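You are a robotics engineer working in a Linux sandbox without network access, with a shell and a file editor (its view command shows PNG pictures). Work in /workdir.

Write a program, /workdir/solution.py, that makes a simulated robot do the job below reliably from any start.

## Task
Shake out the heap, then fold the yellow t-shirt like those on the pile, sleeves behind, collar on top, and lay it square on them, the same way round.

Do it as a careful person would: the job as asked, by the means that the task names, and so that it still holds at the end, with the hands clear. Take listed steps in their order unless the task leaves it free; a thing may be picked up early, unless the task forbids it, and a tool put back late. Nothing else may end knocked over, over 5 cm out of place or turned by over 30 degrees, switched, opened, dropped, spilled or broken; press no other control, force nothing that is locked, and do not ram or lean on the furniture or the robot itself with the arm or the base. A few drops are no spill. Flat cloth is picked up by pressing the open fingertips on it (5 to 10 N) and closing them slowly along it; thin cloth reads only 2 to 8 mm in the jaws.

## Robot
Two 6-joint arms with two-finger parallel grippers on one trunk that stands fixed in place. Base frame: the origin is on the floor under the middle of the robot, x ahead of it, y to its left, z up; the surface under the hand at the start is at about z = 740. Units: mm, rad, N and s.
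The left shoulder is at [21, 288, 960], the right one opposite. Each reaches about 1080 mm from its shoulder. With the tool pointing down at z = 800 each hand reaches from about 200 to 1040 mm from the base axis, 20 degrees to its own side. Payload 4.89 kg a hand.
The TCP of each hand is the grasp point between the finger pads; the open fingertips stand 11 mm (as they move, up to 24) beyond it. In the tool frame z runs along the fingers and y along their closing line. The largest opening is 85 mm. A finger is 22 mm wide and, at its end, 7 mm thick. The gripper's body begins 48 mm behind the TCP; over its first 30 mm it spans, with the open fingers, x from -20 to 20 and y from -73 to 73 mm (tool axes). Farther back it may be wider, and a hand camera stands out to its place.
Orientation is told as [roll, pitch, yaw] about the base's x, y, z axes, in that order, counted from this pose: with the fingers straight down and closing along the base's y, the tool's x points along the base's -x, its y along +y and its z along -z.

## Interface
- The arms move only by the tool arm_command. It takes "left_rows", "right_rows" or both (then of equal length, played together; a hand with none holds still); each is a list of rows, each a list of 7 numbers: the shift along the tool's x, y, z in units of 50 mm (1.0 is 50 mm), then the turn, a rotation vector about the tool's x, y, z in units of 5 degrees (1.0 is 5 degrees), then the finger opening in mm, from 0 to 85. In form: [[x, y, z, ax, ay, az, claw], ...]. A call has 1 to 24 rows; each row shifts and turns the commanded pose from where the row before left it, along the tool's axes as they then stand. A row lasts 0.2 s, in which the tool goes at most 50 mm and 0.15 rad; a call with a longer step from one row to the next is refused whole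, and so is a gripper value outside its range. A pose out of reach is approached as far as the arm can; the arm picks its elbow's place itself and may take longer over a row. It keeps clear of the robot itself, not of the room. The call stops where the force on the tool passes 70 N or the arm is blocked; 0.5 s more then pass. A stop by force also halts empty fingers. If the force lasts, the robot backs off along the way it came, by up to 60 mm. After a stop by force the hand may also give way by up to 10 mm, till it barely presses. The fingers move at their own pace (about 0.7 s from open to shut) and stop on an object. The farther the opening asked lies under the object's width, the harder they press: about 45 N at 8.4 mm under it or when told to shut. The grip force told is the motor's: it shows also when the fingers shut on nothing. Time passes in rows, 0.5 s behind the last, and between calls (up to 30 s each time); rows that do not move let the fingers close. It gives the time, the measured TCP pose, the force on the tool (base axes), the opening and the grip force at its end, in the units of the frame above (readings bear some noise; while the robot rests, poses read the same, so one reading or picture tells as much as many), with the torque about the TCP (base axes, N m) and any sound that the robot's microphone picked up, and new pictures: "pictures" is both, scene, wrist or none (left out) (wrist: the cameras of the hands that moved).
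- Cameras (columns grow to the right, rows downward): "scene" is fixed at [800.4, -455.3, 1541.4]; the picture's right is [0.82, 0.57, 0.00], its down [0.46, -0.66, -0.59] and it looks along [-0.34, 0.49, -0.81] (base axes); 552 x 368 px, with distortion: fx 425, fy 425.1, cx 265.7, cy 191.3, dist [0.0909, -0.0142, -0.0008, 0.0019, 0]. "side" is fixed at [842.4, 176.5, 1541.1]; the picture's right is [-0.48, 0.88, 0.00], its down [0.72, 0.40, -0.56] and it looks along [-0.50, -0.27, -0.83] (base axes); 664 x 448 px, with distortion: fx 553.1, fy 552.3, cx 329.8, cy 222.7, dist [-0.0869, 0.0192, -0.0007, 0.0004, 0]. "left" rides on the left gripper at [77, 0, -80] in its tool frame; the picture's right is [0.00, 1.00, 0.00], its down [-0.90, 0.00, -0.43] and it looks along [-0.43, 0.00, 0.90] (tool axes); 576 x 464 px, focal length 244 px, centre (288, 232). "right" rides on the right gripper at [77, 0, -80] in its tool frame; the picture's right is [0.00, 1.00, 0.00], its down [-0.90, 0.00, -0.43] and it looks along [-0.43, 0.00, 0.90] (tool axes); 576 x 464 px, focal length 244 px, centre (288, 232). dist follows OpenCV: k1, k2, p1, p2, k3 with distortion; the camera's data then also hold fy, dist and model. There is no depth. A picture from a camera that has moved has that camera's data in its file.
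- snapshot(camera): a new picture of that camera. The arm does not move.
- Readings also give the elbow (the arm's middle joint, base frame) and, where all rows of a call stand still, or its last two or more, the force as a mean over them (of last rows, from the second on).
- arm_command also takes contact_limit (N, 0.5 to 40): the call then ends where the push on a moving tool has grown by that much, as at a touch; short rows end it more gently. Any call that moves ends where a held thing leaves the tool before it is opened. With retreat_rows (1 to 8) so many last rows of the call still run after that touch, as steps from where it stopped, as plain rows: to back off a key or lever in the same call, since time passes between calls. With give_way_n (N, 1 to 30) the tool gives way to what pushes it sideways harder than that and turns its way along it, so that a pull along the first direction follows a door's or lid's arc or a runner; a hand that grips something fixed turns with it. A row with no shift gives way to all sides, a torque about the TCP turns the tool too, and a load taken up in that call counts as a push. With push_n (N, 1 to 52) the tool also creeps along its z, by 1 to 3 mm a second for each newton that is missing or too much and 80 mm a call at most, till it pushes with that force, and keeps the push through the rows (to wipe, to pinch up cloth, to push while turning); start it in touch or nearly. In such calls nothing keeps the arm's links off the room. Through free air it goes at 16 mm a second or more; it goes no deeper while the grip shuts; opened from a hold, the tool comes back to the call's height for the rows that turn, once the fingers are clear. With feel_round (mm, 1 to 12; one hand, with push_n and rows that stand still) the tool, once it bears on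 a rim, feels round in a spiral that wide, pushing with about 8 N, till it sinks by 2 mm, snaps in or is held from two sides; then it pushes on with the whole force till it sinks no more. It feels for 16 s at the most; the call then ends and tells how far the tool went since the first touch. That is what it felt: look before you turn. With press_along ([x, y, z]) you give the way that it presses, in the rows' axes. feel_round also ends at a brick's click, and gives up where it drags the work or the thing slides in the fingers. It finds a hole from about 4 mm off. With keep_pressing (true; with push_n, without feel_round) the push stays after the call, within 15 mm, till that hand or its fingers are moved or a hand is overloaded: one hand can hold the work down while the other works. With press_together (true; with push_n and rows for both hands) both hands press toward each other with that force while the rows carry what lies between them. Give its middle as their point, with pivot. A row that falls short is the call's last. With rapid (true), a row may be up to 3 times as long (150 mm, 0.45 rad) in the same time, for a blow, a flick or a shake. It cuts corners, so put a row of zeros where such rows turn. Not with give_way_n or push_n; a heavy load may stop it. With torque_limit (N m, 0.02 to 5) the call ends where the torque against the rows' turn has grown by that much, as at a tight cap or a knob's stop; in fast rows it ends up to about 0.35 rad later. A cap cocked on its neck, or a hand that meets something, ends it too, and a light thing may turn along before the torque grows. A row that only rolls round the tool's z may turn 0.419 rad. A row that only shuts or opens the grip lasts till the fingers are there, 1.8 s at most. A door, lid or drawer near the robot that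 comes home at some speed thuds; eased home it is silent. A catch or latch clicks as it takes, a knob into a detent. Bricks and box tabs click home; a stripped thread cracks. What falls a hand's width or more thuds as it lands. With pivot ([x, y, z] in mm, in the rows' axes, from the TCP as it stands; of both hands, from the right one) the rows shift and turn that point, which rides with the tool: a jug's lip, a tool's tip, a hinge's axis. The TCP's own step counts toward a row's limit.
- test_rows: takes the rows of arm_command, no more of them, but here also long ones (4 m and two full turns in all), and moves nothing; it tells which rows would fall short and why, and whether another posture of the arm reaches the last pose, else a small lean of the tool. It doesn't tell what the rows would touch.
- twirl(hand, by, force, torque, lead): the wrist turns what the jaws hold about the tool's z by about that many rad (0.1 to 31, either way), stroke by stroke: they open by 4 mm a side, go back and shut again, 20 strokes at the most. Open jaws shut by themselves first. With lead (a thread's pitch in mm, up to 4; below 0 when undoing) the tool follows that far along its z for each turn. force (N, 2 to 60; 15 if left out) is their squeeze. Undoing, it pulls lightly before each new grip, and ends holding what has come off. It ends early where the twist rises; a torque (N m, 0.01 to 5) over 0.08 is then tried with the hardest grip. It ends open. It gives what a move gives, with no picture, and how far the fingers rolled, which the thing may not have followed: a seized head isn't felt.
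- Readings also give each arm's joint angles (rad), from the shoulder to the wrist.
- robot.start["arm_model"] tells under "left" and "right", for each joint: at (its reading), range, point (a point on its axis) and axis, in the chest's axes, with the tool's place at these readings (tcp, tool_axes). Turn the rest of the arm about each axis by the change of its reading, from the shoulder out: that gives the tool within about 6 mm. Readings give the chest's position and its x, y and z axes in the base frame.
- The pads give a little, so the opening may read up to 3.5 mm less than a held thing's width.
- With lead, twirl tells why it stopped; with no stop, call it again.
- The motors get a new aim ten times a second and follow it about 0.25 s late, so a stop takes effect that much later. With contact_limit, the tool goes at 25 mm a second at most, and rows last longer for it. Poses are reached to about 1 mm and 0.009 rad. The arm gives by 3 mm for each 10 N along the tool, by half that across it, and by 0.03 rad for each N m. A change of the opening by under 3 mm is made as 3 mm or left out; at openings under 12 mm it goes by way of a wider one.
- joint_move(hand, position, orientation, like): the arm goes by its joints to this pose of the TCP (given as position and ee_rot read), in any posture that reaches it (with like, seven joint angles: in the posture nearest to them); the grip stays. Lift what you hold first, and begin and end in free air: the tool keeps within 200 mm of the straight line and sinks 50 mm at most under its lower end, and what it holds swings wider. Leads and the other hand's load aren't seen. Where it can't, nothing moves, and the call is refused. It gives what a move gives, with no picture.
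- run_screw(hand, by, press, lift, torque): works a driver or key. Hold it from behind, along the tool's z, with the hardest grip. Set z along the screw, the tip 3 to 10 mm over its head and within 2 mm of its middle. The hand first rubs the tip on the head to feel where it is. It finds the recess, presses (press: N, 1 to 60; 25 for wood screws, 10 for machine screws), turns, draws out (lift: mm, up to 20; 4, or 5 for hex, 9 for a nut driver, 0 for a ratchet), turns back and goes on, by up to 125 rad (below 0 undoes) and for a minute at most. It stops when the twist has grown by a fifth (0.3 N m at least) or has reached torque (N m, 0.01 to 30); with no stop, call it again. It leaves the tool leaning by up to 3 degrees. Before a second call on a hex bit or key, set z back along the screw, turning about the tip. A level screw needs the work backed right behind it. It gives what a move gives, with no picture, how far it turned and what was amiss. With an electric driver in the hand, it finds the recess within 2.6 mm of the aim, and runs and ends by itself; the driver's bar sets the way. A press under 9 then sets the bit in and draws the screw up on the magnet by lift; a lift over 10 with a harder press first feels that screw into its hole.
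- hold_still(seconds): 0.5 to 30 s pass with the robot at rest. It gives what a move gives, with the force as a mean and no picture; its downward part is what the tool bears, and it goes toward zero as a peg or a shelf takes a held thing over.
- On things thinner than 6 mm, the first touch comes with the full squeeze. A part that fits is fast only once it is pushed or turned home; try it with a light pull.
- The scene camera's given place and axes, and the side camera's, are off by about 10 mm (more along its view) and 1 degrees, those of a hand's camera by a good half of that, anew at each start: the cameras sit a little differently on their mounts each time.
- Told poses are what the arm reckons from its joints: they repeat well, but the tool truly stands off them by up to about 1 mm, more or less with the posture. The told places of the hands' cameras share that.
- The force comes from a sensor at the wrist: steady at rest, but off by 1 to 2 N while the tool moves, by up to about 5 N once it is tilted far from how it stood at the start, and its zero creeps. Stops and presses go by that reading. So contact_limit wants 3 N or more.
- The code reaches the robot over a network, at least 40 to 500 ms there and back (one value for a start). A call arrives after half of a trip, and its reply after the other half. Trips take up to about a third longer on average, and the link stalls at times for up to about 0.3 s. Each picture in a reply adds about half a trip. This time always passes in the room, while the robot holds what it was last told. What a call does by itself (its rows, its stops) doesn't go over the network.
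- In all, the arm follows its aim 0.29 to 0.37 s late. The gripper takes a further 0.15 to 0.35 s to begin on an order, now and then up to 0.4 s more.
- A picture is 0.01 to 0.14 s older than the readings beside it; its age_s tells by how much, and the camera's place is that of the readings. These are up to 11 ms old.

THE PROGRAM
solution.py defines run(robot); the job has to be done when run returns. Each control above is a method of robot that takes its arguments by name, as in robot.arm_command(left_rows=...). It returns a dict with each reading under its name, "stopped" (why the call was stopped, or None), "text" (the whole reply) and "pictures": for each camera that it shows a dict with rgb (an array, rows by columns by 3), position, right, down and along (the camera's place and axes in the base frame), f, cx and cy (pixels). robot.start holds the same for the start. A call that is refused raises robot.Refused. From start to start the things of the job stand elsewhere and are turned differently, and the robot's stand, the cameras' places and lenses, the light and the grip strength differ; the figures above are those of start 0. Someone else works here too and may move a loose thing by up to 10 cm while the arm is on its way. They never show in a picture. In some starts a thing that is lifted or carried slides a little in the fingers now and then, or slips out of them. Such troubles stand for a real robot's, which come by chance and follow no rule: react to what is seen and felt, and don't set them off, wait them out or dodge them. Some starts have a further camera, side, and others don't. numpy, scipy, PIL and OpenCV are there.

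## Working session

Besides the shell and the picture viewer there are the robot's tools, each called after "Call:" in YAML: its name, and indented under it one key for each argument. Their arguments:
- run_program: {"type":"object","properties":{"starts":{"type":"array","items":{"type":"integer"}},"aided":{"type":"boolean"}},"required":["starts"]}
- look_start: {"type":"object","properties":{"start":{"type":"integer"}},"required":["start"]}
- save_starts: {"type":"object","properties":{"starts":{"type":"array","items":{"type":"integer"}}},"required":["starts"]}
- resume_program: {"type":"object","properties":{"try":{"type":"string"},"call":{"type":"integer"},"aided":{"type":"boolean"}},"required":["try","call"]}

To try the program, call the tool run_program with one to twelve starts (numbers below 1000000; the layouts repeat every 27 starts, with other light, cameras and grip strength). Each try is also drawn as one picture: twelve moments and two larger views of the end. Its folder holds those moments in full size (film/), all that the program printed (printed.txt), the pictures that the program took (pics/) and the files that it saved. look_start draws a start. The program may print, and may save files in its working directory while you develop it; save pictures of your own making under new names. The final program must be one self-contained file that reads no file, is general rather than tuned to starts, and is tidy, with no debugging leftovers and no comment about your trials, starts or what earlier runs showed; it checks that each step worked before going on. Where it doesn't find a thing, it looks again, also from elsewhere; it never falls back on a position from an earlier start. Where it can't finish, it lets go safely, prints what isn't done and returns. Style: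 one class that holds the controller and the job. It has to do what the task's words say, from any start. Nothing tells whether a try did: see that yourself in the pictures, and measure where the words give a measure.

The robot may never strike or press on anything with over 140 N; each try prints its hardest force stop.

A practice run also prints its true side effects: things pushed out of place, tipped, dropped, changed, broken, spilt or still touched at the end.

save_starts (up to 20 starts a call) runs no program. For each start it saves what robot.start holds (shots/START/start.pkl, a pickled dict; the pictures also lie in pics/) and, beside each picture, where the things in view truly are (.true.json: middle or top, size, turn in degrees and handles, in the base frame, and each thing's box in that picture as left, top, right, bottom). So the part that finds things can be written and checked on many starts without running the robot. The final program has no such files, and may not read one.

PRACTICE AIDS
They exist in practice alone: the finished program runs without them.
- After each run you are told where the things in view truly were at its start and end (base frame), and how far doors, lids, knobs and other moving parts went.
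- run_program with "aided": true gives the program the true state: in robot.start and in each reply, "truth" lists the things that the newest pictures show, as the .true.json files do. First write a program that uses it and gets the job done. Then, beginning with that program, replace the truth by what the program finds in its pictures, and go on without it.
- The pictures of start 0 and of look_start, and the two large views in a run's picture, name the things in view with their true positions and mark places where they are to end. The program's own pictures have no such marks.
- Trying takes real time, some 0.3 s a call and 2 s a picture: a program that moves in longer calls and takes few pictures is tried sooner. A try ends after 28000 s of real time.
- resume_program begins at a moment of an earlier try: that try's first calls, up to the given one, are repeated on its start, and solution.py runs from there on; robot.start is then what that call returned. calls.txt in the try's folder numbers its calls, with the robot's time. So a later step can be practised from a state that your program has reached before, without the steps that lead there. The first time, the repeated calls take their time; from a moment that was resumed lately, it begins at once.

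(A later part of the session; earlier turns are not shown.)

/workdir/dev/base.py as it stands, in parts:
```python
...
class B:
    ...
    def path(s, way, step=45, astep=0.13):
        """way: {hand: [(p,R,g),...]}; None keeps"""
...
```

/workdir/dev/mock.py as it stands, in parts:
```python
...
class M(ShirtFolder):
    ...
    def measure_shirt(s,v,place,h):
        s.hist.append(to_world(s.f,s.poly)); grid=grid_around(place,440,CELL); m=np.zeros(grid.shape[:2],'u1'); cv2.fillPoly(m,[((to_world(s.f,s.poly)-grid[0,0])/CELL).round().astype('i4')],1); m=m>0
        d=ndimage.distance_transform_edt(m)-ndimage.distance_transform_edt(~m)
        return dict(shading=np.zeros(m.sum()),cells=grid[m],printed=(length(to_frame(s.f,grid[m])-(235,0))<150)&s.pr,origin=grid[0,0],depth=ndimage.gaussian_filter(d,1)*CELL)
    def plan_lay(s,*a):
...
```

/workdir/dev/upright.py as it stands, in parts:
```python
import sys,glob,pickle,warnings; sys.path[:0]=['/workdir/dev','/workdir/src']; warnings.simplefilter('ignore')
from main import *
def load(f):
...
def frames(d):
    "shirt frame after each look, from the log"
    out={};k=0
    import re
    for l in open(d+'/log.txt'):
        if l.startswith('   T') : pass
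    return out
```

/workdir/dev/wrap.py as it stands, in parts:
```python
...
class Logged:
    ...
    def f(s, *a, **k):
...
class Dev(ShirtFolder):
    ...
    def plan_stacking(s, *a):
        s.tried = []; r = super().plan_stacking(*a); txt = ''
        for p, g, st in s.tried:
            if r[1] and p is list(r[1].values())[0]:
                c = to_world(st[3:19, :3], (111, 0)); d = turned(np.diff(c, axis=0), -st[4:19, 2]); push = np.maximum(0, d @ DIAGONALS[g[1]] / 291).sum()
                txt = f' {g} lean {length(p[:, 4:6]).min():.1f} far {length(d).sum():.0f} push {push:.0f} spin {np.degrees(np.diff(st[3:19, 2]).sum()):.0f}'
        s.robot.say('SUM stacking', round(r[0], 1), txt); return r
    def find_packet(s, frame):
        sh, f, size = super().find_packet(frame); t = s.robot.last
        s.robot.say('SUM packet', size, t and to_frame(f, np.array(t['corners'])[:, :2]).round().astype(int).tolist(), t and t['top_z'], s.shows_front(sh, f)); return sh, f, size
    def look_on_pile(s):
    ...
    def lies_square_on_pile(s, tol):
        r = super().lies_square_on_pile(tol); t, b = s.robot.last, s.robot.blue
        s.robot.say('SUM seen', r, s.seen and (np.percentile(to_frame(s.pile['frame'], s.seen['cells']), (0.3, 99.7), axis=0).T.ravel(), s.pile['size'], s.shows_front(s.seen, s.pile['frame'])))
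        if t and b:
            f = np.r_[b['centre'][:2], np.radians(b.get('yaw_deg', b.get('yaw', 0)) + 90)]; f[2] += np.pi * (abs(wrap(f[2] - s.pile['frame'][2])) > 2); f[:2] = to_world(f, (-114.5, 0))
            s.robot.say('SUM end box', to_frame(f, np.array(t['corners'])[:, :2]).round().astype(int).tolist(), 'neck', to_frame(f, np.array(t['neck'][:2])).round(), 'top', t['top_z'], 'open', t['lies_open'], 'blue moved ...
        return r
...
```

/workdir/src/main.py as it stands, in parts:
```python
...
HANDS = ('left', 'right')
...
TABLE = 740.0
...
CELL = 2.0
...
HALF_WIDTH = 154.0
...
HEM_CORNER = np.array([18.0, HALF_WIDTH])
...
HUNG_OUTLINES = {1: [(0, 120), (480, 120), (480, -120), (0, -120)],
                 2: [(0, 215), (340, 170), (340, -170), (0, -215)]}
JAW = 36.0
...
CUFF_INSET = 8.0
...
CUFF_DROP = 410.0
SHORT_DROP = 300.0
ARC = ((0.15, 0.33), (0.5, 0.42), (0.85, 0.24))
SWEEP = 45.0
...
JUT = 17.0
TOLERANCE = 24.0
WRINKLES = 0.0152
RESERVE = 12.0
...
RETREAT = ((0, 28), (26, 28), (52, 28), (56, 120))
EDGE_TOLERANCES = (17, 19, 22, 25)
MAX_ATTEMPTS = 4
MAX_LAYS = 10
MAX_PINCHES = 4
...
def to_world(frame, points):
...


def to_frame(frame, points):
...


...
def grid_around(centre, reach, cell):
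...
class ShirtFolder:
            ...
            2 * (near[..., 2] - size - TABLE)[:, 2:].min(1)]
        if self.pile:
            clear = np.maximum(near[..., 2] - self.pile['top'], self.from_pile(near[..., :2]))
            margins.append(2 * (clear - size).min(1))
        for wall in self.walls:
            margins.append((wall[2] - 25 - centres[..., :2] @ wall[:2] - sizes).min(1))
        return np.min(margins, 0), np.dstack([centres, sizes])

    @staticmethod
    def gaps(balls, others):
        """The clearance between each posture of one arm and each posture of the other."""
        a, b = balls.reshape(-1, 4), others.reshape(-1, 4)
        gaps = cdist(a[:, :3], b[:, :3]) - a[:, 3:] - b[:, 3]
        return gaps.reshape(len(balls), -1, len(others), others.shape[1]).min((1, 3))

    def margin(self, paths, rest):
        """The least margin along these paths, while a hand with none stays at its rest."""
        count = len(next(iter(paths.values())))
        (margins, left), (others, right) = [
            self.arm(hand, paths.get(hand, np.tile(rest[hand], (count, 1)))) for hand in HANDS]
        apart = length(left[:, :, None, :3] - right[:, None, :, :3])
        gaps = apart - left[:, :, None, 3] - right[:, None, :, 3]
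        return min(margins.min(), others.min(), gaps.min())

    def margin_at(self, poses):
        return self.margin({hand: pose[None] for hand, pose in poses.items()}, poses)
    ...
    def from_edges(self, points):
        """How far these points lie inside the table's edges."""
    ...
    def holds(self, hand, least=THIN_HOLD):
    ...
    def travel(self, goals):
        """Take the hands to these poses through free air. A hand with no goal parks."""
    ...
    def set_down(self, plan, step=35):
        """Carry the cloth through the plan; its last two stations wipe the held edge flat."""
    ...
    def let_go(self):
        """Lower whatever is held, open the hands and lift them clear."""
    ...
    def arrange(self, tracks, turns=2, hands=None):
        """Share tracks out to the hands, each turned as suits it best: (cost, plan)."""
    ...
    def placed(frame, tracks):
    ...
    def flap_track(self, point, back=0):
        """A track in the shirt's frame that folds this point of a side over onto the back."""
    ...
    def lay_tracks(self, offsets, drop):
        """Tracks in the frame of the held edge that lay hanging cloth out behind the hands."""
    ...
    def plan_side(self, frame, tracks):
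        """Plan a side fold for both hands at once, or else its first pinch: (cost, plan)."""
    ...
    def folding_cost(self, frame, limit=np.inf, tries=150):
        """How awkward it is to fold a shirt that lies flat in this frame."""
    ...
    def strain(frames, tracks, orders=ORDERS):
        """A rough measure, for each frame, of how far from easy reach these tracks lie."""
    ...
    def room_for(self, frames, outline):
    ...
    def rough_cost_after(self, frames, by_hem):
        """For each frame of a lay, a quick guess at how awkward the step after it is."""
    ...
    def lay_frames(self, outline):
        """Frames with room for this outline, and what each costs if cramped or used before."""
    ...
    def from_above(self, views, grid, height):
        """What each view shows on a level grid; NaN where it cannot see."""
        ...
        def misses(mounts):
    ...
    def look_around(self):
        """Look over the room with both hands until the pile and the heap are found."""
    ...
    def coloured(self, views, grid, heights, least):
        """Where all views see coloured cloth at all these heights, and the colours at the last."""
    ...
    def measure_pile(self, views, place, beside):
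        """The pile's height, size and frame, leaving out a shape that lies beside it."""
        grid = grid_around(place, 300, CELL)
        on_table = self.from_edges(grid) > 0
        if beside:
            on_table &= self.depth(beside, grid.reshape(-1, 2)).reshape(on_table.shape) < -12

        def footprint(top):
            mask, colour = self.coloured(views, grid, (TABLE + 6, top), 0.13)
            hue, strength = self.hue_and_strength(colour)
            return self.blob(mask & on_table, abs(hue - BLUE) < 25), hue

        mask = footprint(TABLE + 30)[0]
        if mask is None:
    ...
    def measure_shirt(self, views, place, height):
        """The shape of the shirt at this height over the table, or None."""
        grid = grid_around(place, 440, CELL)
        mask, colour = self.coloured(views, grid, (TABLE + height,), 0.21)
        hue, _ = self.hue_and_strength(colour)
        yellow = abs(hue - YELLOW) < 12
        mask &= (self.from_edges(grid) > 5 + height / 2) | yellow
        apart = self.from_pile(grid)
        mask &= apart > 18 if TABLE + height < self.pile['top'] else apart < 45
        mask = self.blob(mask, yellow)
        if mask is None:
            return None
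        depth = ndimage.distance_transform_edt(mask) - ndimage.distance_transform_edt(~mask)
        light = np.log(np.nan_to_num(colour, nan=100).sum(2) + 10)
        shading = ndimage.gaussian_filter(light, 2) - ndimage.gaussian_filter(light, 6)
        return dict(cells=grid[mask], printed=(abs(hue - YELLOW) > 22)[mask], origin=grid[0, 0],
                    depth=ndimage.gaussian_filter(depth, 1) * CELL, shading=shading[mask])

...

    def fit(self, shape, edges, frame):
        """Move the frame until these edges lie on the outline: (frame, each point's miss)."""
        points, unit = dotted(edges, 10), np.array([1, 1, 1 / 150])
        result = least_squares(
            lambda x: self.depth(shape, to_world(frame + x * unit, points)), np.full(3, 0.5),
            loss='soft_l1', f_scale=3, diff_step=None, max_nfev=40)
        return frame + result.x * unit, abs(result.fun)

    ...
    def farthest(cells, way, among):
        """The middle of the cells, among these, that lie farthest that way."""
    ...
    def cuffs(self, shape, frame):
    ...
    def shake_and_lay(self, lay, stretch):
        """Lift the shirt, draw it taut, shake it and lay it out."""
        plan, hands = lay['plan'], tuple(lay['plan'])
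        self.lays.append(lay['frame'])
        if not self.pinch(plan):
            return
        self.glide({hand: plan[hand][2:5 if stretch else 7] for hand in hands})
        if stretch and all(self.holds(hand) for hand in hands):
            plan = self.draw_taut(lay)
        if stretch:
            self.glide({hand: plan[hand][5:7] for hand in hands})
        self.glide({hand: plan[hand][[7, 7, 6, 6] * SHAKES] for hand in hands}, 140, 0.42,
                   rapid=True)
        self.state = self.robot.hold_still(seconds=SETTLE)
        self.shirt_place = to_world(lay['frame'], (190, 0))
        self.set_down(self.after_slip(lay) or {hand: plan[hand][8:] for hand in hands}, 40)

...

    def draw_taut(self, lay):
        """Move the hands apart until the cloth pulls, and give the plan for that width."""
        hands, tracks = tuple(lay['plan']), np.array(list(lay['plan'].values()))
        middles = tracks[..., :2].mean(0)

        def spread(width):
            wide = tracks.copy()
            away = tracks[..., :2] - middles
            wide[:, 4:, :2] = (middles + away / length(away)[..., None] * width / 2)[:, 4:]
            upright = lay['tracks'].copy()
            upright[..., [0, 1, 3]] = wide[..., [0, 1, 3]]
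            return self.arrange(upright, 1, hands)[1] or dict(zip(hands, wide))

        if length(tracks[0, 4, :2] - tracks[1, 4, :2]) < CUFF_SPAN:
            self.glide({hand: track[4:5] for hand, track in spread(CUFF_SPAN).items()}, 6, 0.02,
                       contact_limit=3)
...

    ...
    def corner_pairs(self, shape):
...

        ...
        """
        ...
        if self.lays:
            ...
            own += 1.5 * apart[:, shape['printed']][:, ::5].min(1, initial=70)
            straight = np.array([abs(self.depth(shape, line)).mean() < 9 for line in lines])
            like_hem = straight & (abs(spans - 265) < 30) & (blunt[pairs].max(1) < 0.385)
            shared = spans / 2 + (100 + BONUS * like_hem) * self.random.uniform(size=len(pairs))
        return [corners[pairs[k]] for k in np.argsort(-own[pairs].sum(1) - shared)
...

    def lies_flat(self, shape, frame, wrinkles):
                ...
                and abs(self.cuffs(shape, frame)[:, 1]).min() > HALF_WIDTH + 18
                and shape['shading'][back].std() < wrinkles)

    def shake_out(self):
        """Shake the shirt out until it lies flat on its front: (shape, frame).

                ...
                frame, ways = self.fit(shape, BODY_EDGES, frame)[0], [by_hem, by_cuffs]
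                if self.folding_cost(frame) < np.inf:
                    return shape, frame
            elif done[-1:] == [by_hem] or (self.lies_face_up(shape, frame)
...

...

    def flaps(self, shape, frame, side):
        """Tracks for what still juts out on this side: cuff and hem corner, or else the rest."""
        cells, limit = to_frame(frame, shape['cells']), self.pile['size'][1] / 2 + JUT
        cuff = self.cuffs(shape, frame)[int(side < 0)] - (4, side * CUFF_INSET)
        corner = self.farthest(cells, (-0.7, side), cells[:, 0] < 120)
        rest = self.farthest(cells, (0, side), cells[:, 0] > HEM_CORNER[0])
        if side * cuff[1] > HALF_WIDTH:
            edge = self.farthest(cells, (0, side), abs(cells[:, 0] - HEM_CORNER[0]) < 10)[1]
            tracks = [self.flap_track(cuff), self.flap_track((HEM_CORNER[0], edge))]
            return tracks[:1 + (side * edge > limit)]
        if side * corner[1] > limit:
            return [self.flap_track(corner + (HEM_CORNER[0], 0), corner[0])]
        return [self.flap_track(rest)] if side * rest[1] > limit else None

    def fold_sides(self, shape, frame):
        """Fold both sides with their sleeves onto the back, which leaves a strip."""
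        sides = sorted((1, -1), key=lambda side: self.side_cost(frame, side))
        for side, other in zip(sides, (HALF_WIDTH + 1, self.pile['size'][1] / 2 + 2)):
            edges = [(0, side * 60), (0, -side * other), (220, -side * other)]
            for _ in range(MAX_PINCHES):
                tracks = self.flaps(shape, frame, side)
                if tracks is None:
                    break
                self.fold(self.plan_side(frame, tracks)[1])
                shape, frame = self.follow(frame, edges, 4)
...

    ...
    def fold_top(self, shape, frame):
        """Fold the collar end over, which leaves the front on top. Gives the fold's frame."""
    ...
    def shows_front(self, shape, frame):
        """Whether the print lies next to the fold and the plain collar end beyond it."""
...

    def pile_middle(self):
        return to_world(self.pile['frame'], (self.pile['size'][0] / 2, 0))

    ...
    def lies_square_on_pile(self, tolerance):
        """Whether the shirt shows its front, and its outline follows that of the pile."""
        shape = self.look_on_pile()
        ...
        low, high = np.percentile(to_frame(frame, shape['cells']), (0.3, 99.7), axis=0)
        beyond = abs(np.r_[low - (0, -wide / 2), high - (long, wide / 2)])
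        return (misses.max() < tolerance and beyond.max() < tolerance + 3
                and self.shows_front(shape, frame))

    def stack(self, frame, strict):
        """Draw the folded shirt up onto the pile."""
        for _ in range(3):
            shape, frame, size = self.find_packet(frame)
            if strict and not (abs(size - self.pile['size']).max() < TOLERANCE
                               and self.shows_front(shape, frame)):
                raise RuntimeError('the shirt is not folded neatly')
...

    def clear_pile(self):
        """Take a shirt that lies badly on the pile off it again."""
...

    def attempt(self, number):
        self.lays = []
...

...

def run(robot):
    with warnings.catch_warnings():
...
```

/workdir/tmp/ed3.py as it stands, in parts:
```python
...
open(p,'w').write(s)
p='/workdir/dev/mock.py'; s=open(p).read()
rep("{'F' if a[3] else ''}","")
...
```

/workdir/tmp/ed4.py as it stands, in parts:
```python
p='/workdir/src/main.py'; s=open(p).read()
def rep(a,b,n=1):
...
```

```bash
cd /workdir; sed -i 's/(100 + BONUS \* like_hem)/(100 + 700 * like_hem)/' src/main.py; cat > tmp/d29.py <<'E'
import sys,re; sys.path.insert(0,'/workdir/dev')
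from upright import *
np.set_printoptions(precision=0,suppress=True,linewidth=220)
ends=[]
for d in sorted(glob.glob('runs/04[2-5]_*')):
    log=open(d+'/log.txt').read().split('\n'); fs=sorted(glob.glob(d+'/v*.pkl'))
    first=[i for i,x in enumerate(fs) if pickle.load(open(x,'rb'))['truth']][0]
    for k,l in enumerate(log):
        if l.startswith('SUM seen'):
            n=sum(x.startswith('   T') for x in log[:k]); kp=max(i for i in range(k) if log[i].startswith('SUM packet')); m=sum(x.startswith('   T') for x in log[:kp])
            fit=[x for x in log[:kp] if x.startswith('   fit')][-1]; f=np.array(fit[fit.index('[')+1:fit.index(']')].split(),float)/(1,1,57.3)
            st=[x for x in log[kp:k] if x.startswith('SUM stacking')][-1]
            ends.append(dict(packet=fs[first+m-1],frame=f,after=fs[first+n-1],truth=log[k+1],stack=st))
pickle.dump(ends,open('tmp/ends2.pkl','wb'))
out=[]
for E in ends:
    s,va,D=load(E['after']); t0=load(E['packet'])[2]['truth']
    sh=s.measure_shirt(va,D['place'],s.pile['top']-TABLE+28); s.look_on_pile=lambda:sh
    t=next((t for t in range(5,60) if s.lies_square_on_pile(t)),99)
    m=re.search(r'box (\[\[.*\]\]) neck \[(.*)\] top (\S+)',E['truth']); box=np.array(eval(m.group(1))); neck=np.array(m.group(2).split(),float)
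    b0=to_frame(E['frame'],np.array(t0['corners'])[:,:2]); n0=to_frame(E['frame'],np.array(t0['neck'][:2]))
    topc=box[np.argsort(box[:,0])[2:]].mean(0)
    out.append('%2d %s %s neck before %4.0f after %4.0f rel %4.0f  top %s/%s %s'%(t,E['after'][5:8],E['after'][14:17],n0[1],neck[1],neck[1]-box[:,1].mean(),t0['top_z'],m.group(3),E['stack'][12:]))
print('\n'.join(sorted(out)))
E
python3 tmp/d29.py
```

```text
 7 044 554 neck before  -13 after  -14 rel  -17  top 781.0/815.0  7.4  ('right', -1, 0.9, -1) lean 0.8 far 429 push 73 spin 104
 8 045 593 neck before   -7 after   -7 rel   -9  top 787.0/826.0  2.7  ('right', -1, 0.9, -1) lean 0.8 far 370 push 0 spin -169
 9 045 578 neck before  -10 after  -15 rel   -9  top 777.0/818.0  5.6  ('right', -1, -0.3, -1) lean 0.8 far 397 push 0 spin -130
10 044 545 neck before   13 after   10 rel    6  top 778.0/822.0  5.0  ('right', -1, 0.3, -1) lean 0.7 far 420 push 0 spin -149
10 045 569 neck before   -7 after  -31 rel  -26  top 777.0/818.0  11.1  ('left', -1, -0.6, 1) lean 0.8 far 524 push 50 spin 128
11 042 505 neck before  -10 after  -27 rel  -21  top 780.0/820.0  7.1  ('right', -1, -0.3, 1) lean 0.8 far 435 push 27 spin 188
12 042 486 neck before   -9 after  -19 rel  -18  top 776.0/817.0  7.7  ('right', -1, 1.5, -1) lean 0.6 far 382 push 0 spin -192
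12 044 553 neck before   -5 after    5 rel    9  top 778.0/819.0  10.1  ('left', 1, 1.2, -1) lean 0.4 far 618 push 1 spin -152
13 045 567 neck before    3 after   -2 rel   -6  top 782.0/817.0  7.7  ('right', -1, 1.5, -1) lean 0.6 far 409 push 1 spin -180
13 045 586 neck before   -1 after    0 rel    3  top 775.0/818.0  2.4  ('right', -1, 0.0, -1) lean 0.8 far 133 push 0 spin 10
14 044 545 neck before    8 after   10 rel    2  top 776.0/816.0  2.7  ('right', -1, 0.6, -1) lean 0.7 far 220 push 4 spin 111
14 045 581 neck before   11 after    5 rel    6  top 779.0/823.0  6.5  ('right', -1, -0.3, -1) lean 0.8 far 595 push 0 spin -160
14 045 588 neck before    1 after   -6 rel    8  top 776.0/822.0  8.6  ('left', -1, -0.9, -1) lean 0.8 far 254 push 0 spin -41
15 042 488 neck before    2 after   -0 rel    5  top 777.0/824.0  9.7  ('left', -1, -0.6, 1) lean 0.8 far 518 push 27 spin 106
15 042 490 neck before   17 after    4 rel    8  top 792.0/823.0  8.2  ('right', -1, 0.6, -1) lean 0.8 far 599 push 49 spin 101
15 042 494 neck before   -1 after   -0 rel   -2  top 773.0/817.0  1.1  ('right', -1, 0.3, -1) lean 0.8 far 153 push 0 spin 28
15 042 510 neck before  -19 after   -1 rel   -6  top 786.0/828.0  3.2  ('right', -1, 0.9, -1) lean 0.7 far 468 push 0 spin -189
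15 043 526 neck before   -0 after   -3 rel    5  top 779.0/819.0  6.6  ('left', 1, 1.2, -1) lean 0.4 far 675 push 0 spin -144
15 044 558 neck before   12 after    1 rel    4  top 777.0/818.0  8.1  ('left', -1, -0.6, 1) lean 0.7 far 351 push 26 spin 98
16 042 504 neck before   13 after    5 rel    4  top 777.0/823.0  8.5  ('left', -1, -0.6, 1) lean 0.8 far 394 push 21 spin 100
16 045 573 neck before   -2 after  -11 rel  -14  top 776.0/814.0  1.7  ('right', -1, 0.6, -1) lean 0.7 far 327 push 0 spin -20
17 044 549 neck before  -13 after  -15 rel   -8  top 777.0/820.0  9.4  ('left', -1, -0.6, 1) lean 0.8 far 349 push 13 spin 107
17 045 576 neck before  -16 after  -20 rel   -7  top 778.0/827.0  10.2  ('left', -1, -0.6, 1) lean 0.7 far 360 push 23 spin 112
18 043 518 neck before   -7 after  -10 rel   -2  top 780.0/814.0  8.4  ('right', 1, 0.9, -1) lean 0.8 far 945 push 71 spin -161
18 044 557 neck before    6 after    2 rel   -2  top 777.0/821.0  1.9  ('right', -1, 0.6, -1) lean 0.7 far 316 push 0 spin -16
18 045 581 neck before  -19 after  -46 rel  -36  top 781.0/816.0  6.6  ('right', -1, 0.9, -1) lean 0.8 far 422 push 46 spin 105
19 045 588 neck before  -20 after  -28 rel  -16  top 780.0/824.0  10.9  ('left', -1, -0.9, 1) lean 0.6 far 423 push 8 spin 110
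20 042 487 neck before   13 after   27 rel   21  top 782.0/818.0  4.0  ('right', -1, 1.2, -1) lean 0.7 far 499 push 1 spin -171
21 043 514 neck before   21 after  -19 rel   -4  top 783.0/820.0  8.0  ('right', 1, 1.2, -1) lean 0.7 far 1160 push 11 spin -170
21 045 588 neck before   -1 after   36 rel   22  top 773.0/815.0  12.3  ('left', 1, 1.2, -1) lean 0.7 far 763 push 43 spin -220
21 045 590 neck before   10 after   24 rel   11  top 775.0/813.0  6.1  ('right', -1, 0.6, -1) lean 0.7 far 490 push 44 spin -191
22 044 540 neck before   -2 after   26 rel    6  top 785.0/822.0  7.6  ('right', -1, 1.5, -1) lean 0.6 far 343 push 2 spin -187
22 045 567 neck before    9 after   28 rel   17  top 783.0/819.0  14.6  ('right', -1, 1.2, -1) lean 0.3 far 254 push 0 spin -246
24 044 561 neck before   -3 after   -6 rel   -1  top 782.0/825.0  14.5  ('left', -1, -0.9, 1) lean 0.8 far 604 push 73 spin 114
24 044 561 neck before   10 after   16 rel   13  top 785.0/828.0  8.8  ('left', -1, -0.9, -1) lean 0.8 far 293 push 0 spin -66
24 044 566 neck before  -16 after   32 rel   13  top 782.0/820.0  2.3  ('right', -1, 0.6, -1) lean 0.8 far 368 push 0 spin -169
24 045 586 neck before  -14 after   -9 rel   -9  top 782.0/828.0  5.4  ('right', -1, 0.0, -1) lean 0.8 far 425 push 0 spin -146
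25 043 521 neck before   -1 after  -40 rel  -19  top 782.0/813.0  5.5  ('right', 1, 0.3, -1) lean 0.8 far 515 push 28 spin 89
25 043 525 neck before  -23 after  -20 rel  -29  top 791.0/825.0  11.2  ('right', -1, 1.2, -1) lean 0.8 far 289 push 0 spin -169
28 045 590 neck before  -19 after  -16 rel  -18  top 777.0/820.0  1.7  ('right', -1, 0.6, -1) lean 0.8 far 346 push 0 spin -29
31 042 499 neck before    1 after   46 rel   20  top 790.0/823.0  5.9  ('left', 1, 1.2, -1) lean 0.4 far 505 push 0 spin -173
40 042 495 neck before   10 after   70 rel   48  top 778.0/817.0  8.5  ('left', 1, 1.2, -1) lean 0.8 far 685 push 83 spin -241
99 042 491 neck before   -3 after   36 rel   22  top 787.0/827.0  4.5  ('right', 1, 0.6, -1) lean 0.8 far 658 push 31 spin -137
99 043 522 neck before   -4 after  -88 rel  -61  top 779.0/836.0  12.8  ('left', 1, 0.9, 1) lean 0.8 far 709 push 252 spin 106
99 044 553 neck before   96 after  113 rel  102  top 791.0/822.0  9.6  ('left', 1, 1.2, -1) lean 0.4 far 588 push 1 spin -131
```

```bash
cd /workdir; cat > tmp/d30.py <<'E'
import sys,re; sys.path.insert(0,'/workdir/dev')
from upright import *
np.set_printoptions(precision=0,suppress=True,linewidth=220)
ends=pickle.load(open('tmp/ends2.pkl','rb')); S=[]; ims=[]
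for E in ends:
    s,va,D=load(E['after']); P=s.pile; neck=to_frame(P['frame'],np.array(D['truth']['neck'][:2],float))
    A,U=np.meshgrid(np.arange(260,120,-1.5),np.arange(110,-110,-1.5),indexing='ij'); g=to_world(P['frame'],np.stack([A,U],-1))
    L=s.from_above(va,g,P['top']+26); light=np.log(np.nan_to_num(L,nan=100).sum(3)+10)
    dog=np.array([ndimage.gaussian_filter(l,1)-ndimage.gaussian_filter(l,4) for l in light]); S.append((dog,neck,L))
    im=(128+dog[0]*900).clip(0,255).astype('u1'); im=np.dstack([im]*3); cv2.circle(im,(int((110-neck[1])/1.5),int((260-neck[0])/1.5)),3,(0,0,255),-1); ims.append(im)
pickle.dump(S,open('tmp/S.pkl','wb'))
while len(ims)%9: ims.append(0*ims[0])
cv2.imwrite('tmp/v.jpg',cv2.resize(np.vstack([np.hstack(ims[i:i+9]) for i in range(0,len(ims),9)]),None,fx=1.45,fy=1.45))
E
python3 tmp/d30.py
```

```text
(no output)
```

View /workdir/tmp/v.jpg

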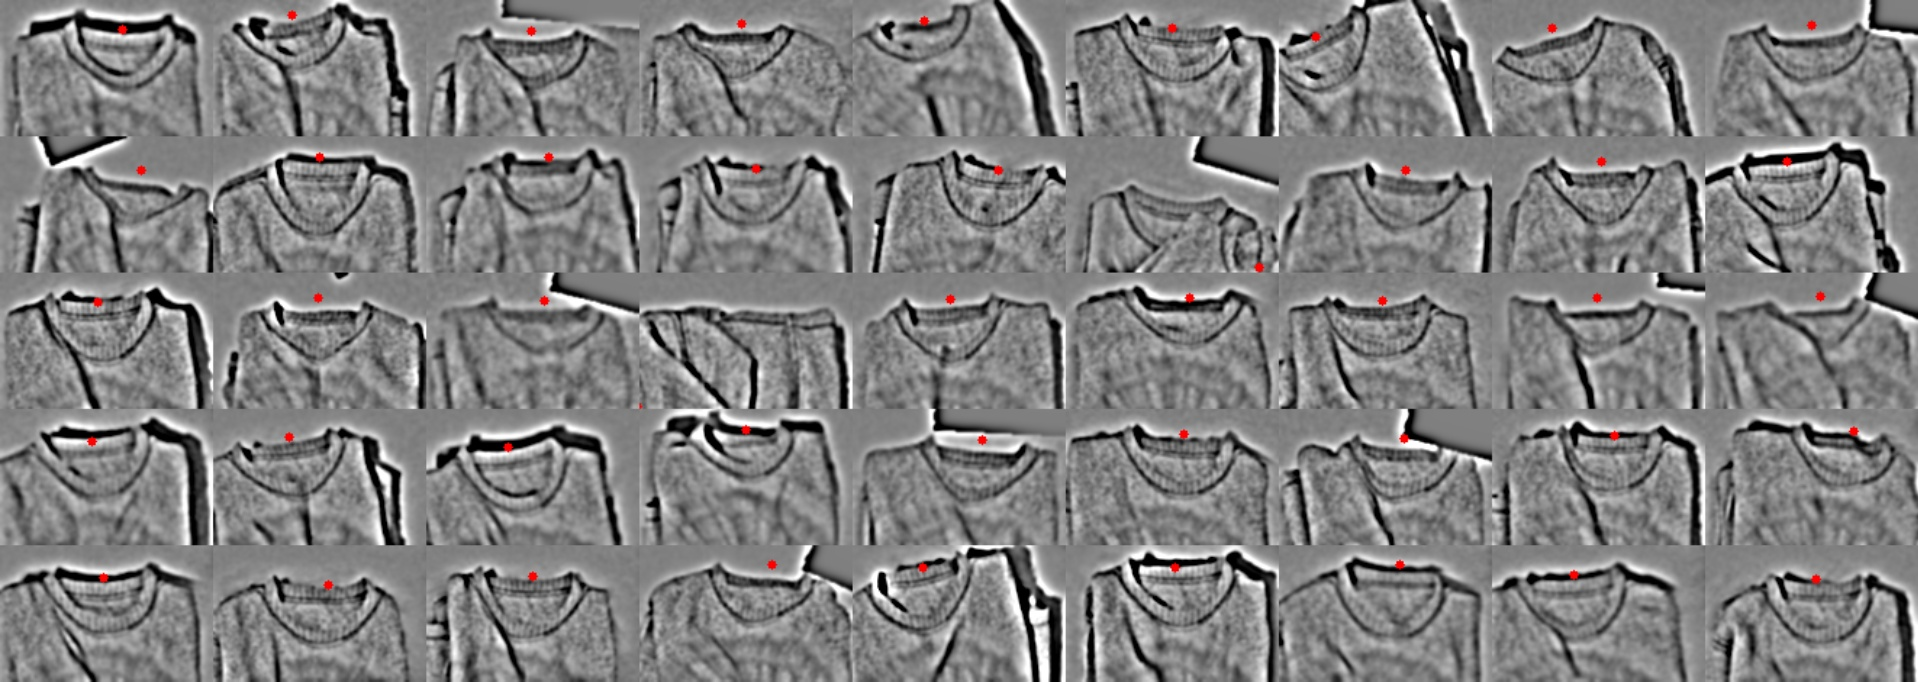

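```bash
cd /workdir; cat > tmp/d31.py <<'E'
import sys,re; sys.path.insert(0,'/workdir/dev')
from upright import *
np.set_printoptions(precision=0,suppress=True,linewidth=220)
ends=pickle.load(open('tmp/ends2.pkl','rb')); R=[]; T=[]
t=np.linspace(-1.25,1.25,24)
for E in ends:
    s,va,D=load(E['after']); P=s.pile; neck=to_frame(P['frame'],np.array(D['truth']['neck'][:2],float)); T.append(neck[1])
    grid=grid_around(D['place'],440,CELL); mask,colour=s.coloured(va,grid,(P['top']+28,),0.21); light=np.log(np.nan_to_num(colour,nan=100).sum(2)+10)
    arcs=np.stack(np.meshgrid(np.arange(145,190,3.),np.arange(-60,61,3.),(45,55,65),(54,60)),-1).reshape(-1,4)
    pts=np.stack([arcs[:,:1]+arcs[:,2:3]*(1-np.cos(t)),arcs[:,1:2]+arcs[:,3:]*np.sin(t)],-1)
    c=((to_world(P['frame'],pts)-grid[0,0])/CELL); r=[]
    for a,b,clip in ((2,6,0.02),(2,6,0.04),(1,3,0.02),(1,3,0.04),(1,6,0.03)):
        sh=ndimage.gaussian_filter(light,a)-ndimage.gaussian_filter(light,b)
        v=ndimage.map_coordinates(sh,[c[...,1],c[...,0]],order=1).clip(-clip,clip).mean(1); k=v.argmin(); r.append((arcs[k,1],v[k]/clip))
    R.append(r)
R=np.array(R); T=np.array(T); print(T)
for k in range(R.shape[1]):
    e=R[:,k,0]-T; print(k,'med',np.median(abs(e)).round(1),'n>10',(abs(e)>10).sum(),'n>15',(abs(e)>15).sum()); print(e); print(R[:,k,1]*100)
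E
python3 tmp/d31.py
```

```text
[-17.  29.   1.   5.  36.  -1.  71.  47.   0. -36.  -1. -17. -11. -41. -90. -21.  -3.  25.   9.   1. -12. 114.   8. -19.   2.   1.  -9.  14.  31.  25.  -1. -25. -13. -19. -16. -44.   3.  -9.  -0. -27.  38.  -4. -15.
  25.  -5.]
0 med 3.9 n>10 10 n>15 7
[  -1.  -83.   -4.    4.  -54.   -2.  -14.    4.    3.   -0.    4.    5.    8.    8.   81.   -3.    6.   -1.    3.   -1.   -3. -132.    7.   -2.    4.    2.  -45.   -2.   -4.   -7.  -56.    1.    1.    4.   -2.   -4.
  -18.    3.    0.   12.   10.   -2.    6.   -4.   -7.]
[ -93.  -53.  -98.  -91.  -38.  -62.  -46.  -88.  -90.  -96.  -77.  -89.  -98.  -79.  -63.  -85.  -84.  -91.  -70.  -90.  -91.  -66.  -93.  -92.  -91.  -76.  -49.  -90.  -90.  -95.  -61.  -99. -100.  -74.  -75.  -89.
  -85.  -95.  -84.  -82.  -86.  -81.  -73.  -95.  -86.]
1 med 3.9 n>10 9 n>15 7
[  -1.  -80.   -4.    4.  -60.   -5.  -14.    7.   -0.    3.    4.    5.    8.    5.   81.    3.    6.   -1.    0.   -1.   -3. -129.    4.    1.    4.   -1.  -45.   -5.   -1.   -1.  -59.    4.    1.    1.   -2.    2.
  -15.    6.    0.   12.    7.   -2.    6.   -4.   -4.]
[-78. -45. -90. -85. -28. -61. -46. -70. -75. -86. -65. -78. -73. -69. -51. -67. -67. -65. -70. -75. -73. -56. -86. -82. -76. -75. -46. -71. -74. -80. -48. -90. -91. -67. -71. -80. -66. -81. -72. -68. -76. -68. -56.
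 -77. -75.]
2 med 3.9 n>10 9 n>15 6
[  -1.  -17.   -4.    1.  -54.   -5.  -14.    7.    3.    3.    4.    5.    5.    8.   81.    3.    3.   -1.    0.    2.   -3. -126.    4.    1.    4.   -1.  -48.   -2.    2.   -7.   19.    4.    4.    1.  -11.    5.
   -3.    6.   -6.   12.    7.   -2.    6.   -1.   -4.]
[-94. -48. -90. -79. -32. -88. -47. -91. -96. -87. -89. -84. -94. -88. -69. -86. -84. -85. -81. -81. -94. -45. -94. -90. -90. -89. -42. -93. -93. -83. -32. -93. -90. -82. -74. -78. -82. -93. -76. -93. -92. -95. -89.
 -73. -88.]
3 med 3.8 n>10 7 n>15 6
[  -1.  -32.   -4.    1.  -60.   -5.  -14.    4.   -0.    3.    4.    5.    5.    8.   30.    3.    3.   -1.    0.    2.   -3. -132.    4.    1.    4.   -1.  -48.   -2.   -1.   -7.  -44.    4.    1.    1.    4.    5.
   -3.    6.   -9.    9.    7.   -2.    6.  -10.   -4.]
[-86. -36. -74. -74. -20. -77. -43. -78. -82. -74. -65. -66. -69. -71. -55. -67. -71. -69. -72. -70. -83. -44. -86. -70. -75. -74. -36. -75. -65. -65. -29. -80. -80. -73. -54. -60. -62. -73. -60. -73. -82. -84. -65.
 -56. -73.]
4 med 3.6 n>10 8 n>15 5
[  -1.  -83.   -4.    1.  -54.   -5.  -14.    7.    3.    3.    4.    5.    5.    8.   81.    3.    3.   -1.    0.    2.   -3. -129.    1.    1.    4.   -1.    3.   -2.    2.   -7.  -56.    4.    4.    1.   -5.   -4.
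  -12.    9.    0.   12.    7.   -2.    6.   -1.   -7.]
[ -97.  -48.  -98.  -90.  -36.  -79.  -45.  -91.  -93.  -93.  -87.  -85.  -97.  -88.  -62.  -88.  -87.  -89.  -74.  -86.  -90.  -59.  -93.  -96.  -90.  -80.  -47.  -89.  -98.  -91.  -54.  -98. -100.  -76.  -79.  -91.
  -76.  -90.  -82.  -89.  -92.  -86.  -79.  -91.  -85.]
```

```bash
cd /workdir; cat > tmp/ed5.py <<'E'
p='/workdir/src/main.py'; s=open(p).read()
def rep(a,b,n=1):
    global s
    assert s.count(a)==n,(s.count(a),a)
    s=s.replace(a,b)
def between(a,b,new):
    global s
    i=s.index(a); j=s.index(b,i); s=s[:i]+new+s[j:]
# shading as a map
rep("depth=ndimage.gaussian_filter(depth, 1) * CELL, shading=shading[mask])","depth=ndimage.gaussian_filter(depth, 1) * CELL, shading=shading)")
between("    @staticmethod\n    def depth(shape","    def fit(self",'''    @staticmethod
    def sample(shape, layer, points):
        cells = np.moveaxis(points - shape['origin'], -1, 0)[::-1] / CELL
        return ndimage.map_coordinates(shape[layer], cells, order=1, mode='nearest')

    def depth(self, shape, points):
        """How far these points lie inside the shape."""
        return self.sample(shape, 'depth', points)

''')
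rep("self.depth(beside, grid.reshape(-1, 2)).reshape(on_table.shape) < -12","self.depth(beside, grid) < -12")
rep("straight = np.array([abs(self.depth(shape, line)).mean() < 9 for line in lines])","straight = abs(self.depth(shape, lines)).mean(1) < 9")
rep("shape['shading'][back].std() < wrinkles","self.sample(shape, 'shading', shape['cells'][back]).std() < wrinkles")
rep("""    def pile_middle(self):""",'''    def collar_offset(self, shape, frame):
        """How far from the middle of the folded shirt the dark arc of the collar's seam lies."""
        arcs = np.meshgrid(np.arange(145, 190, 3), np.arange(-60, 61, 3), (45, 55, 65), (54, 60))
        low, across, deep, wide = np.reshape(arcs, (4, -1, 1))
        turn = np.linspace(-1.25, 1.25, 24)
        points = np.stack([low + deep * (1 - np.cos(turn)), across + wide * np.sin(turn)], -1)
        shading = self.sample(shape, 'shading', to_world(frame, points)).clip(-0.04, 0.04)
        return across[shading.mean(1).argmin(), 0]

    def pile_middle(self):''')
rep('''"""Whether the shirt shows its front, and its outline follows that of the pile."""''','''"""Whether the shirt follows the pile's outline, front up, with its collar in the middle."""''')
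rep("""        beyond = abs(np.r_[low - (0, -wide / 2), high - (long, wide / 2)])
        return (misses.max() < tolerance and beyond.max() < tolerance + 3
""","""        offsets = np.r_[low - (0, -wide / 2), high - (long, wide / 2),
                        self.collar_offset(shape, frame)]
        return (misses.max() < tolerance and abs(offsets).max() < tolerance + 4.5
""")
# slip
between("        self.shirt_place = to_world(lay['frame'], (190, 0))\n        self.set_down(self.after","    def draw_taut",'''        frame, plan = lay['frame'], {hand: plan[hand][8:] for hand in hands}
        holding = [hand for hand in hands if self.holds(hand)]
        if 0 < len(holding) < len(hands):
            frame, plan = self.lay_after_slip(holding) or (frame, plan)
        self.lays[-1], self.shirt_place = frame, to_world(frame, (190, 0))
        self.set_down(plan, 40)

    def lay_after_slip(self, holding):
        """Take the one hand that still holds the shirt to a lay of its own: (frame, plan)."""
        lay = self.lay_tracks([0], CUFF_DROP)
        frames, costs = self.lay_frames(HUNG_OUTLINES[1])
        costs += self.rough_cost_after(frames, False) / 2
        costs += self.strain(frames, lay[:, [0, 4]], [holding])
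        for frame in frames[np.argsort(costs)[:1000]]:
            plan = self.arrange(self.placed(frame, lay), 8, holding)[1]
            if plan:
                self.travel({hand: track[0] for hand, track in plan.items()})
                return frame, plan
        return None

''')
rep("SHORT_DROP = 300.0\n","")
# folds near the table's edge
between("    def flaps(self","    def fold_sides",'''    def flaps(self, shape, frame, side):
        """Tracks for what still juts out on this side: cuff and hem corner, or else the rest."""
        cells, limit = to_frame(frame, shape['cells']), self.pile['size'][1] / 2 + JUT
        cuff = self.cuffs(shape, frame)[int(side < 0)] - (4, side * CUFF_INSET)
        corner = self.farthest(cells, (-0.7, side), cells[:, 0] < 120)
        rest = self.farthest(cells, (0, side), cells[:, 0] > HEM_CORNER[0])

        def track(point, back=0):
            """Near the table's edge the pinch moves inward, to keep both fingers on the table."""
            inward = np.clip(JAW / 2 + 1 - self.from_edges(to_world(frame, point)), 0, JAW / 2)
            return self.flap_track(np.subtract(point, (0, side * inward)), back)

        if side * cuff[1] > HALF_WIDTH:
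            edge = self.farthest(cells, (0, side), abs(cells[:, 0] - HEM_CORNER[0]) < 10)[1]
            return [track(cuff), track((HEM_CORNER[0], edge))][:1 + (side * edge > limit)]
        if side * corner[1] > limit:
            return [track(corner + (HEM_CORNER[0], 0), corner[0])]
        return [track(rest)] if side * rest[1] > limit else None

    def can_fold(self, shape, frame):
        return self.folding_cost(frame) < np.inf and all(
            self.plan_side(frame, self.flaps(shape, frame, side))[1] for side in (1, -1))

''')
rep("                if self.folding_cost(frame) < np.inf:\n","                if done and self.can_fold(shape, frame):\n")
rep("MAX_LAYS = 10","MAX_LAYS = 12")
open(p,'w').write(s)
p='/workdir/dev/mock.py'; s=open(p).read()
rep("shading=np.zeros(m.sum())","shading=np.zeros(m.shape)")
open(p,'w').write(s)
E
python3 tmp/ed5.py; python3 tmp/d24.py; python3 tmp/d29.py | cut -c1-70 | head -34
cat > tmp/d32.py <<'E'
import sys,re,time; sys.path.insert(0,'/workdir/dev')
from upright import *
np.set_printoptions(precision=0,suppress=True,linewidth=220)
for d in sorted(glob.glob('runs/04[45]_*')):
    s,v,D=load(sorted(glob.glob(d+'/v*.pkl'))[3]); s.lays=[]; s.travel=lambda g:None; o=[]
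    for h in HANDS:
        t=time.time(); r=s.lay_after_slip([h]); o+=[h,r and r[0]*(1,1,57.3),r and s.room_for(r[0][None],HUNG_OUTLINES[1]),round(time.time()-t,1)]
    print(d[5:],int(d[-3:])%27,*o)
E
python3 tmp/d32.py
```

```text
[ 782.4 -314.4    1.9] [214.7 183.1] 14.81769736041354
1 0.0 [array([345.9, 200. ]), array([ 18. , 158.2])] [array([345.9,  13.2]), array([18., 43.])] 0.0 [np.float64(0.0), np.float64(0.0)] [np.float64(0.0), np.float64(0.0)]
[486.5 -45.9] 13.029684979887179 503.28991321665507 [True, True]
[ 626.2 -345.5] 17.370848631960286 212.58528336525256 [True, True]
-1 1.271036312475247 [array([ 292.2, -206. ]), array([  18. , -167.3])] [array([292.2,  -7.2]), array([ 18. , -33.8])] 2.8111022142754516 [np.float64(1.2898533530654037), np.float64(1.5212488612100485)] [np.float64(0.6729160665436789), np.float64(0.5981202459315682)]
[889.4  26.7] 246.57961798880513 342.14014024640755 [True, False]
[ 936.2 -246.2] 306.7554520241722 78.94941569416721 [False, True]
 8 045 593 neck before   -7 after   -7 rel   -9  top 787.0/826.0  2.7 
10 044 545 neck before   13 after   10 rel    6  top 778.0/822.0  5.0 
12 044 553 neck before   -5 after    5 rel    9  top 778.0/819.0  10.1
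13 045 586 neck before   -1 after    0 rel    3  top 775.0/818.0  2.4 
14 042 486 neck before   -9 after  -19 rel  -18  top 776.0/817.0  7.7 
14 043 526 neck before   -0 after   -3 rel    5  top 779.0/819.0  6.6 
14 044 545 neck before    8 after   10 rel    2  top 776.0/816.0  2.7 
14 044 554 neck before  -13 after  -14 rel  -17  top 781.0/815.0  7.4 
14 045 578 neck before  -10 after  -15 rel   -9  top 777.0/818.0  5.6 
14 045 581 neck before   11 after    5 rel    6  top 779.0/823.0  6.5 
14 045 588 neck before    1 after   -6 rel    8  top 776.0/822.0  8.6 
15 042 488 neck before    2 after   -0 rel    5  top 777.0/824.0  9.7 
15 042 490 neck before   17 after    4 rel    8  top 792.0/823.0  8.2 
15 042 494 neck before   -1 after   -0 rel   -2  top 773.0/817.0  1.1 
15 042 510 neck before  -19 after   -1 rel   -6  top 786.0/828.0  3.2 
15 044 558 neck before   12 after    1 rel    4  top 777.0/818.0  8.1 
16 042 504 neck before   13 after    5 rel    4  top 777.0/823.0  8.5 
16 045 573 neck before   -2 after  -11 rel  -14  top 776.0/814.0  1.7 
17 044 549 neck before  -13 after  -15 rel   -8  top 777.0/820.0  9.4 
17 045 569 neck before   -7 after  -31 rel  -26  top 777.0/818.0  11.1
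17 045 576 neck before  -16 after  -20 rel   -7  top 778.0/827.0  10.2
18 043 518 neck before   -7 after  -10 rel   -2  top 780.0/814.0  8.4 
18 044 557 neck before    6 after    2 rel   -2  top 777.0/821.0  1.9 
19 045 588 neck before  -20 after  -28 rel  -16  top 780.0/824.0  10.9
21 043 514 neck before   21 after  -19 rel   -4  top 783.0/820.0  8.0 
21 045 590 neck before   10 after   24 rel   11  top 775.0/813.0  6.1 
22 044 540 neck before   -2 after   26 rel    6  top 785.0/822.0  7.6 
22 045 567 neck before    9 after   28 rel   17  top 783.0/819.0  14.6
24 044 561 neck before   10 after   16 rel   13  top 785.0/828.0  8.8 
24 045 586 neck before  -14 after   -9 rel   -9  top 782.0/828.0  5.4 
25 043 525 neck before  -23 after  -20 rel  -29  top 791.0/825.0  11.2
26 044 566 neck before  -16 after   32 rel   13  top 782.0/820.0  2.3 
28 045 590 neck before  -19 after  -16 rel  -18  top 777.0/820.0  1.7 
29 042 505 neck before  -10 after  -27 rel  -21  top 780.0/820.0  7.1 
044_start540 0 left [ 285. -100.    0.] [52.] 0.2 right [ 785. -100.  180.] [67.] 0.2
044_start542 2 left [535. 200.  90.] [52.] 0.1 right [835. 275. 180.] [-8.] 0.1
044_start544 4 left [ 585. -225.   50.] [47.] 0.2 right [ 585. -225.   50.] [47.] 0.2
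044_start545 5 left [ 485. -200.   50.] [54.] 0.2 right [ 485. -200.   50.] [54.] 0.1
044_start549 9 left [610. 225. 110.] [51.] 0.1 right [760. 275. 180.] [17.] 0.1
044_start553 13 left [535. 325. 290.] [49.] 0.3 right [510. 275. 300.] [51.] 0.3
044_start554 14 left [ 485. -200.   50.] [59.] 0.1 right [ 485. -200.   50.] [59.] 0.1
044_start557 17 left [ 560. -125.   50.] [60.] 0.1 right [510. 100. 310.] [16.] 0.1
044_start558 18 left [610. 225. 110.] [51.] 0.1 right [760. 275. 180.] [14.] 0.1
044_start559 19 left [ 535. -275.   40.] [42.] 0.2 right [ 535. -275.   40.] [42.] 0.1
044_start561 21 left [485. 200.  90.] [52.] 0.1 right [760. 275. 180.] [-33.] 0.1
044_start566 26 left [435. -50.   0.] [52.] 0.1 right [435. -50.   0.] [52.] 0.2
045_start567 0 left [ 285. -100.    0.] [52.] 0.2 right [ 785. -100.  180.] [67.] 0.2
045_start569 2 left [535. 200.  90.] [52.] 0.1 right [835. 275. 180.] [-8.] 0.2
045_start571 4 left [ 585. -225.   50.] [48.] 0.1 right [ 585. -225.   50.] [48.] 0.1
045_start573 6 left [ 485. -200.   40.] [51.] 0.1 right [ 485. -200.   40.] [51.] 0.2
045_start576 9 left [610. 225. 110.] [51.] 0.1 right [760. 275. 180.] [17.] 0.1
045_start578 11 left [ 460. -150.   50.] [56.] 0.1 right [410.  25. 320.] [42.] 0.2
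045_start581 14 left [ 485. -200.   50.] [56.] 0.1 right [ 485. -200.   50.] [56.] 0.1
045_start585 18 left [610. 225. 110.] [51.] 0.1 right [760. 275. 180.] [15.] 0.1
045_start586 19 left [ 560. -300.   50.] [37.] 0.1 right [ 585. -300.   50.] [54.] 0.1
045_start588 21 left [485. 200.  90.] [52.] 0.1 right [760. 275. 180.] [-33.] 0.1
045_start590 23 left [ 485. -200.   40.] [54.] 0.1 right [ 485. -200.   40.] [54.] 0.1
045_start593 26 left [435. -50.   0.] [52.] 0.1 right [435. -50.   0.] [52.] 0.1
```

```bash
cd /workdir; cat > tmp/ed6.py <<'E'
p='/workdir/src/main.py'; s=open(p).read()
def rep(a,b,n=1):
    global s
    assert s.count(a)==n,(s.count(a),a)
    s=s.replace(a,b)
def between(a,b,new):
    global s
    i=s.index(a); j=s.index(b,i); s=s[:i]+new+s[j:]
rep("tolerance + 4.5","tolerance + 3")
rep("""    def stack(self, frame, strict):
        \"\"\"Draw the folded shirt up onto the pile.\"\"\"""","""    def stack(self, frame, tolerance):
        \"\"\"Draw the folded shirt up onto the pile. With a tolerance, only if it is that neat.\"\"\"""")
rep("""            if strict and not (abs(size - self.pile['size']).max() < TOLERANCE
                               and self.shows_front(shape, frame)):""","""            if tolerance and not (abs(size - self.pile['size']).max() < tolerance + 2
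                                  and self.shows_front(shape, frame)):""")
rep("TOLERANCE = 24.0\n","")
rep("EDGE_TOLERANCES = (17, 19, 22, 25)\nMAX_ATTEMPTS = 4\n","TOLERANCES = (17, 19, 21, 22)\n")
between("    def attempt(self","def run(robot)",'''    def attempt(self, tolerance, last):
        self.lays = []
        if self.pile is None:
            self.look_around()
        else:
            self.clear_pile()
        strip = self.fold_sides(*self.shake_out())
        self.stack(self.fold_top(*strip), None if last else tolerance)
        done = self.lies_square_on_pile(tolerance)
        self.travel({})
        if not done:
            raise RuntimeError('the shirt does not lie square on the pile')

    def run(self):
        """Do the job, and begin again with the shaking for as long as it comes out badly."""
        for number, tolerance in enumerate(TOLERANCES, 1):
            last = number == len(TOLERANCES)
            try:
                self.attempt(tolerance, last)
                return
            except (RuntimeError, ValueError, self.robot.Refused) as trouble:
                print('The shirt is not folded and stacked:' if last else 'Starting over:', trouble)
                self.let_go()


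''')
open(p,'w').write(s)
E
python3 tmp/ed6.py; awk 'length>100{print FILENAME": "FNR": "length}' src/main.py; python3 - <<'E'
import ast,re
s=open('/workdir/src/main.py').read(); t=ast.parse(s)
names=[n.id for a in t.body if isinstance(a,ast.Assign) for x in a.targets for n in ast.walk(x) if isinstance(n,ast.Name)]+[f.name for f in ast.walk(t) if isinstance(f,ast.FunctionDef)]
print([n for n in names if len(re.findall(r'\b'+n+r'\b',s))<2])
E
python3 -m pyflakes src/main.py 2>&1 | head; head -12 runs/045_start593/calls.txt; ls runs/045_start593 runs/045_start593/pics | head -70 | tr '\n' ' '; cat runs/045_start593/pics/$(ls runs/045_start593/pics | grep json | grep -v true | tail -1)
```

```text
src/main.py: 417: 101
src/main.py: 945: 101
src/main.py: 1392: 101
['__init__']
python3.13: No module named pyflakes
1 2.4 s arm_command
2 3.7 s hold_still
3 4.1 s snapshot
4 4.6 s snapshot
5 7.9 s arm_command
6 9.3 s hold_still
7 9.6 s snapshot
8 10.1 s snapshot
9 13.7 s arm_command
10 15.1 s hold_still
11 15.5 s snapshot
12 16.0 s snapshot
runs/045_start593: calls.txt film film.png log.txt pics printed.txt solution.py v01.jpg v01.pkl v02.jpg v02.pkl v03.jpg v03.pkl v04.jpg v04.pkl v05.jpg v05.pkl v06.jpg v06.pkl v07.jpg v07.pkl v08.jpg v08.pkl v09.jpg v09.pkl v10.jpg v10.pkl  runs/045_start593/pics: 000_left.json 000_left.png 000_right.json 000_right.png 000_scene.json 000_scene.png 000_side.json 000_side.png 003_left.json 003_left.png 004_right.json 004_right.png 008_left.json 008_left.png 009_right.json 009_right.png 013_left.json 013_left.png 014_right.json 014_right.png 018_left.json 018_left.png 019_right.json 019_right.png 023_right.json 023_right.png 027_right.json 027_right.png 031_right.json 031_right.png 035_right.json 035_right.png 057_right.json 057_right.png 061_right.json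 061_right.png 080_right.json 080_right.png 084_right.json 084_right.png {"position": [542.3, -712.2, 1214.1], "right": [-0.9557, 0.2945, 0.0014], "down": [0.2669, 0.8641, 0.4267], "along": [0.1245, 0.4081, -0.9044], "f": 243.8, "cx": 288.0, "cy": 232.0, "age_s": 0.039}
```

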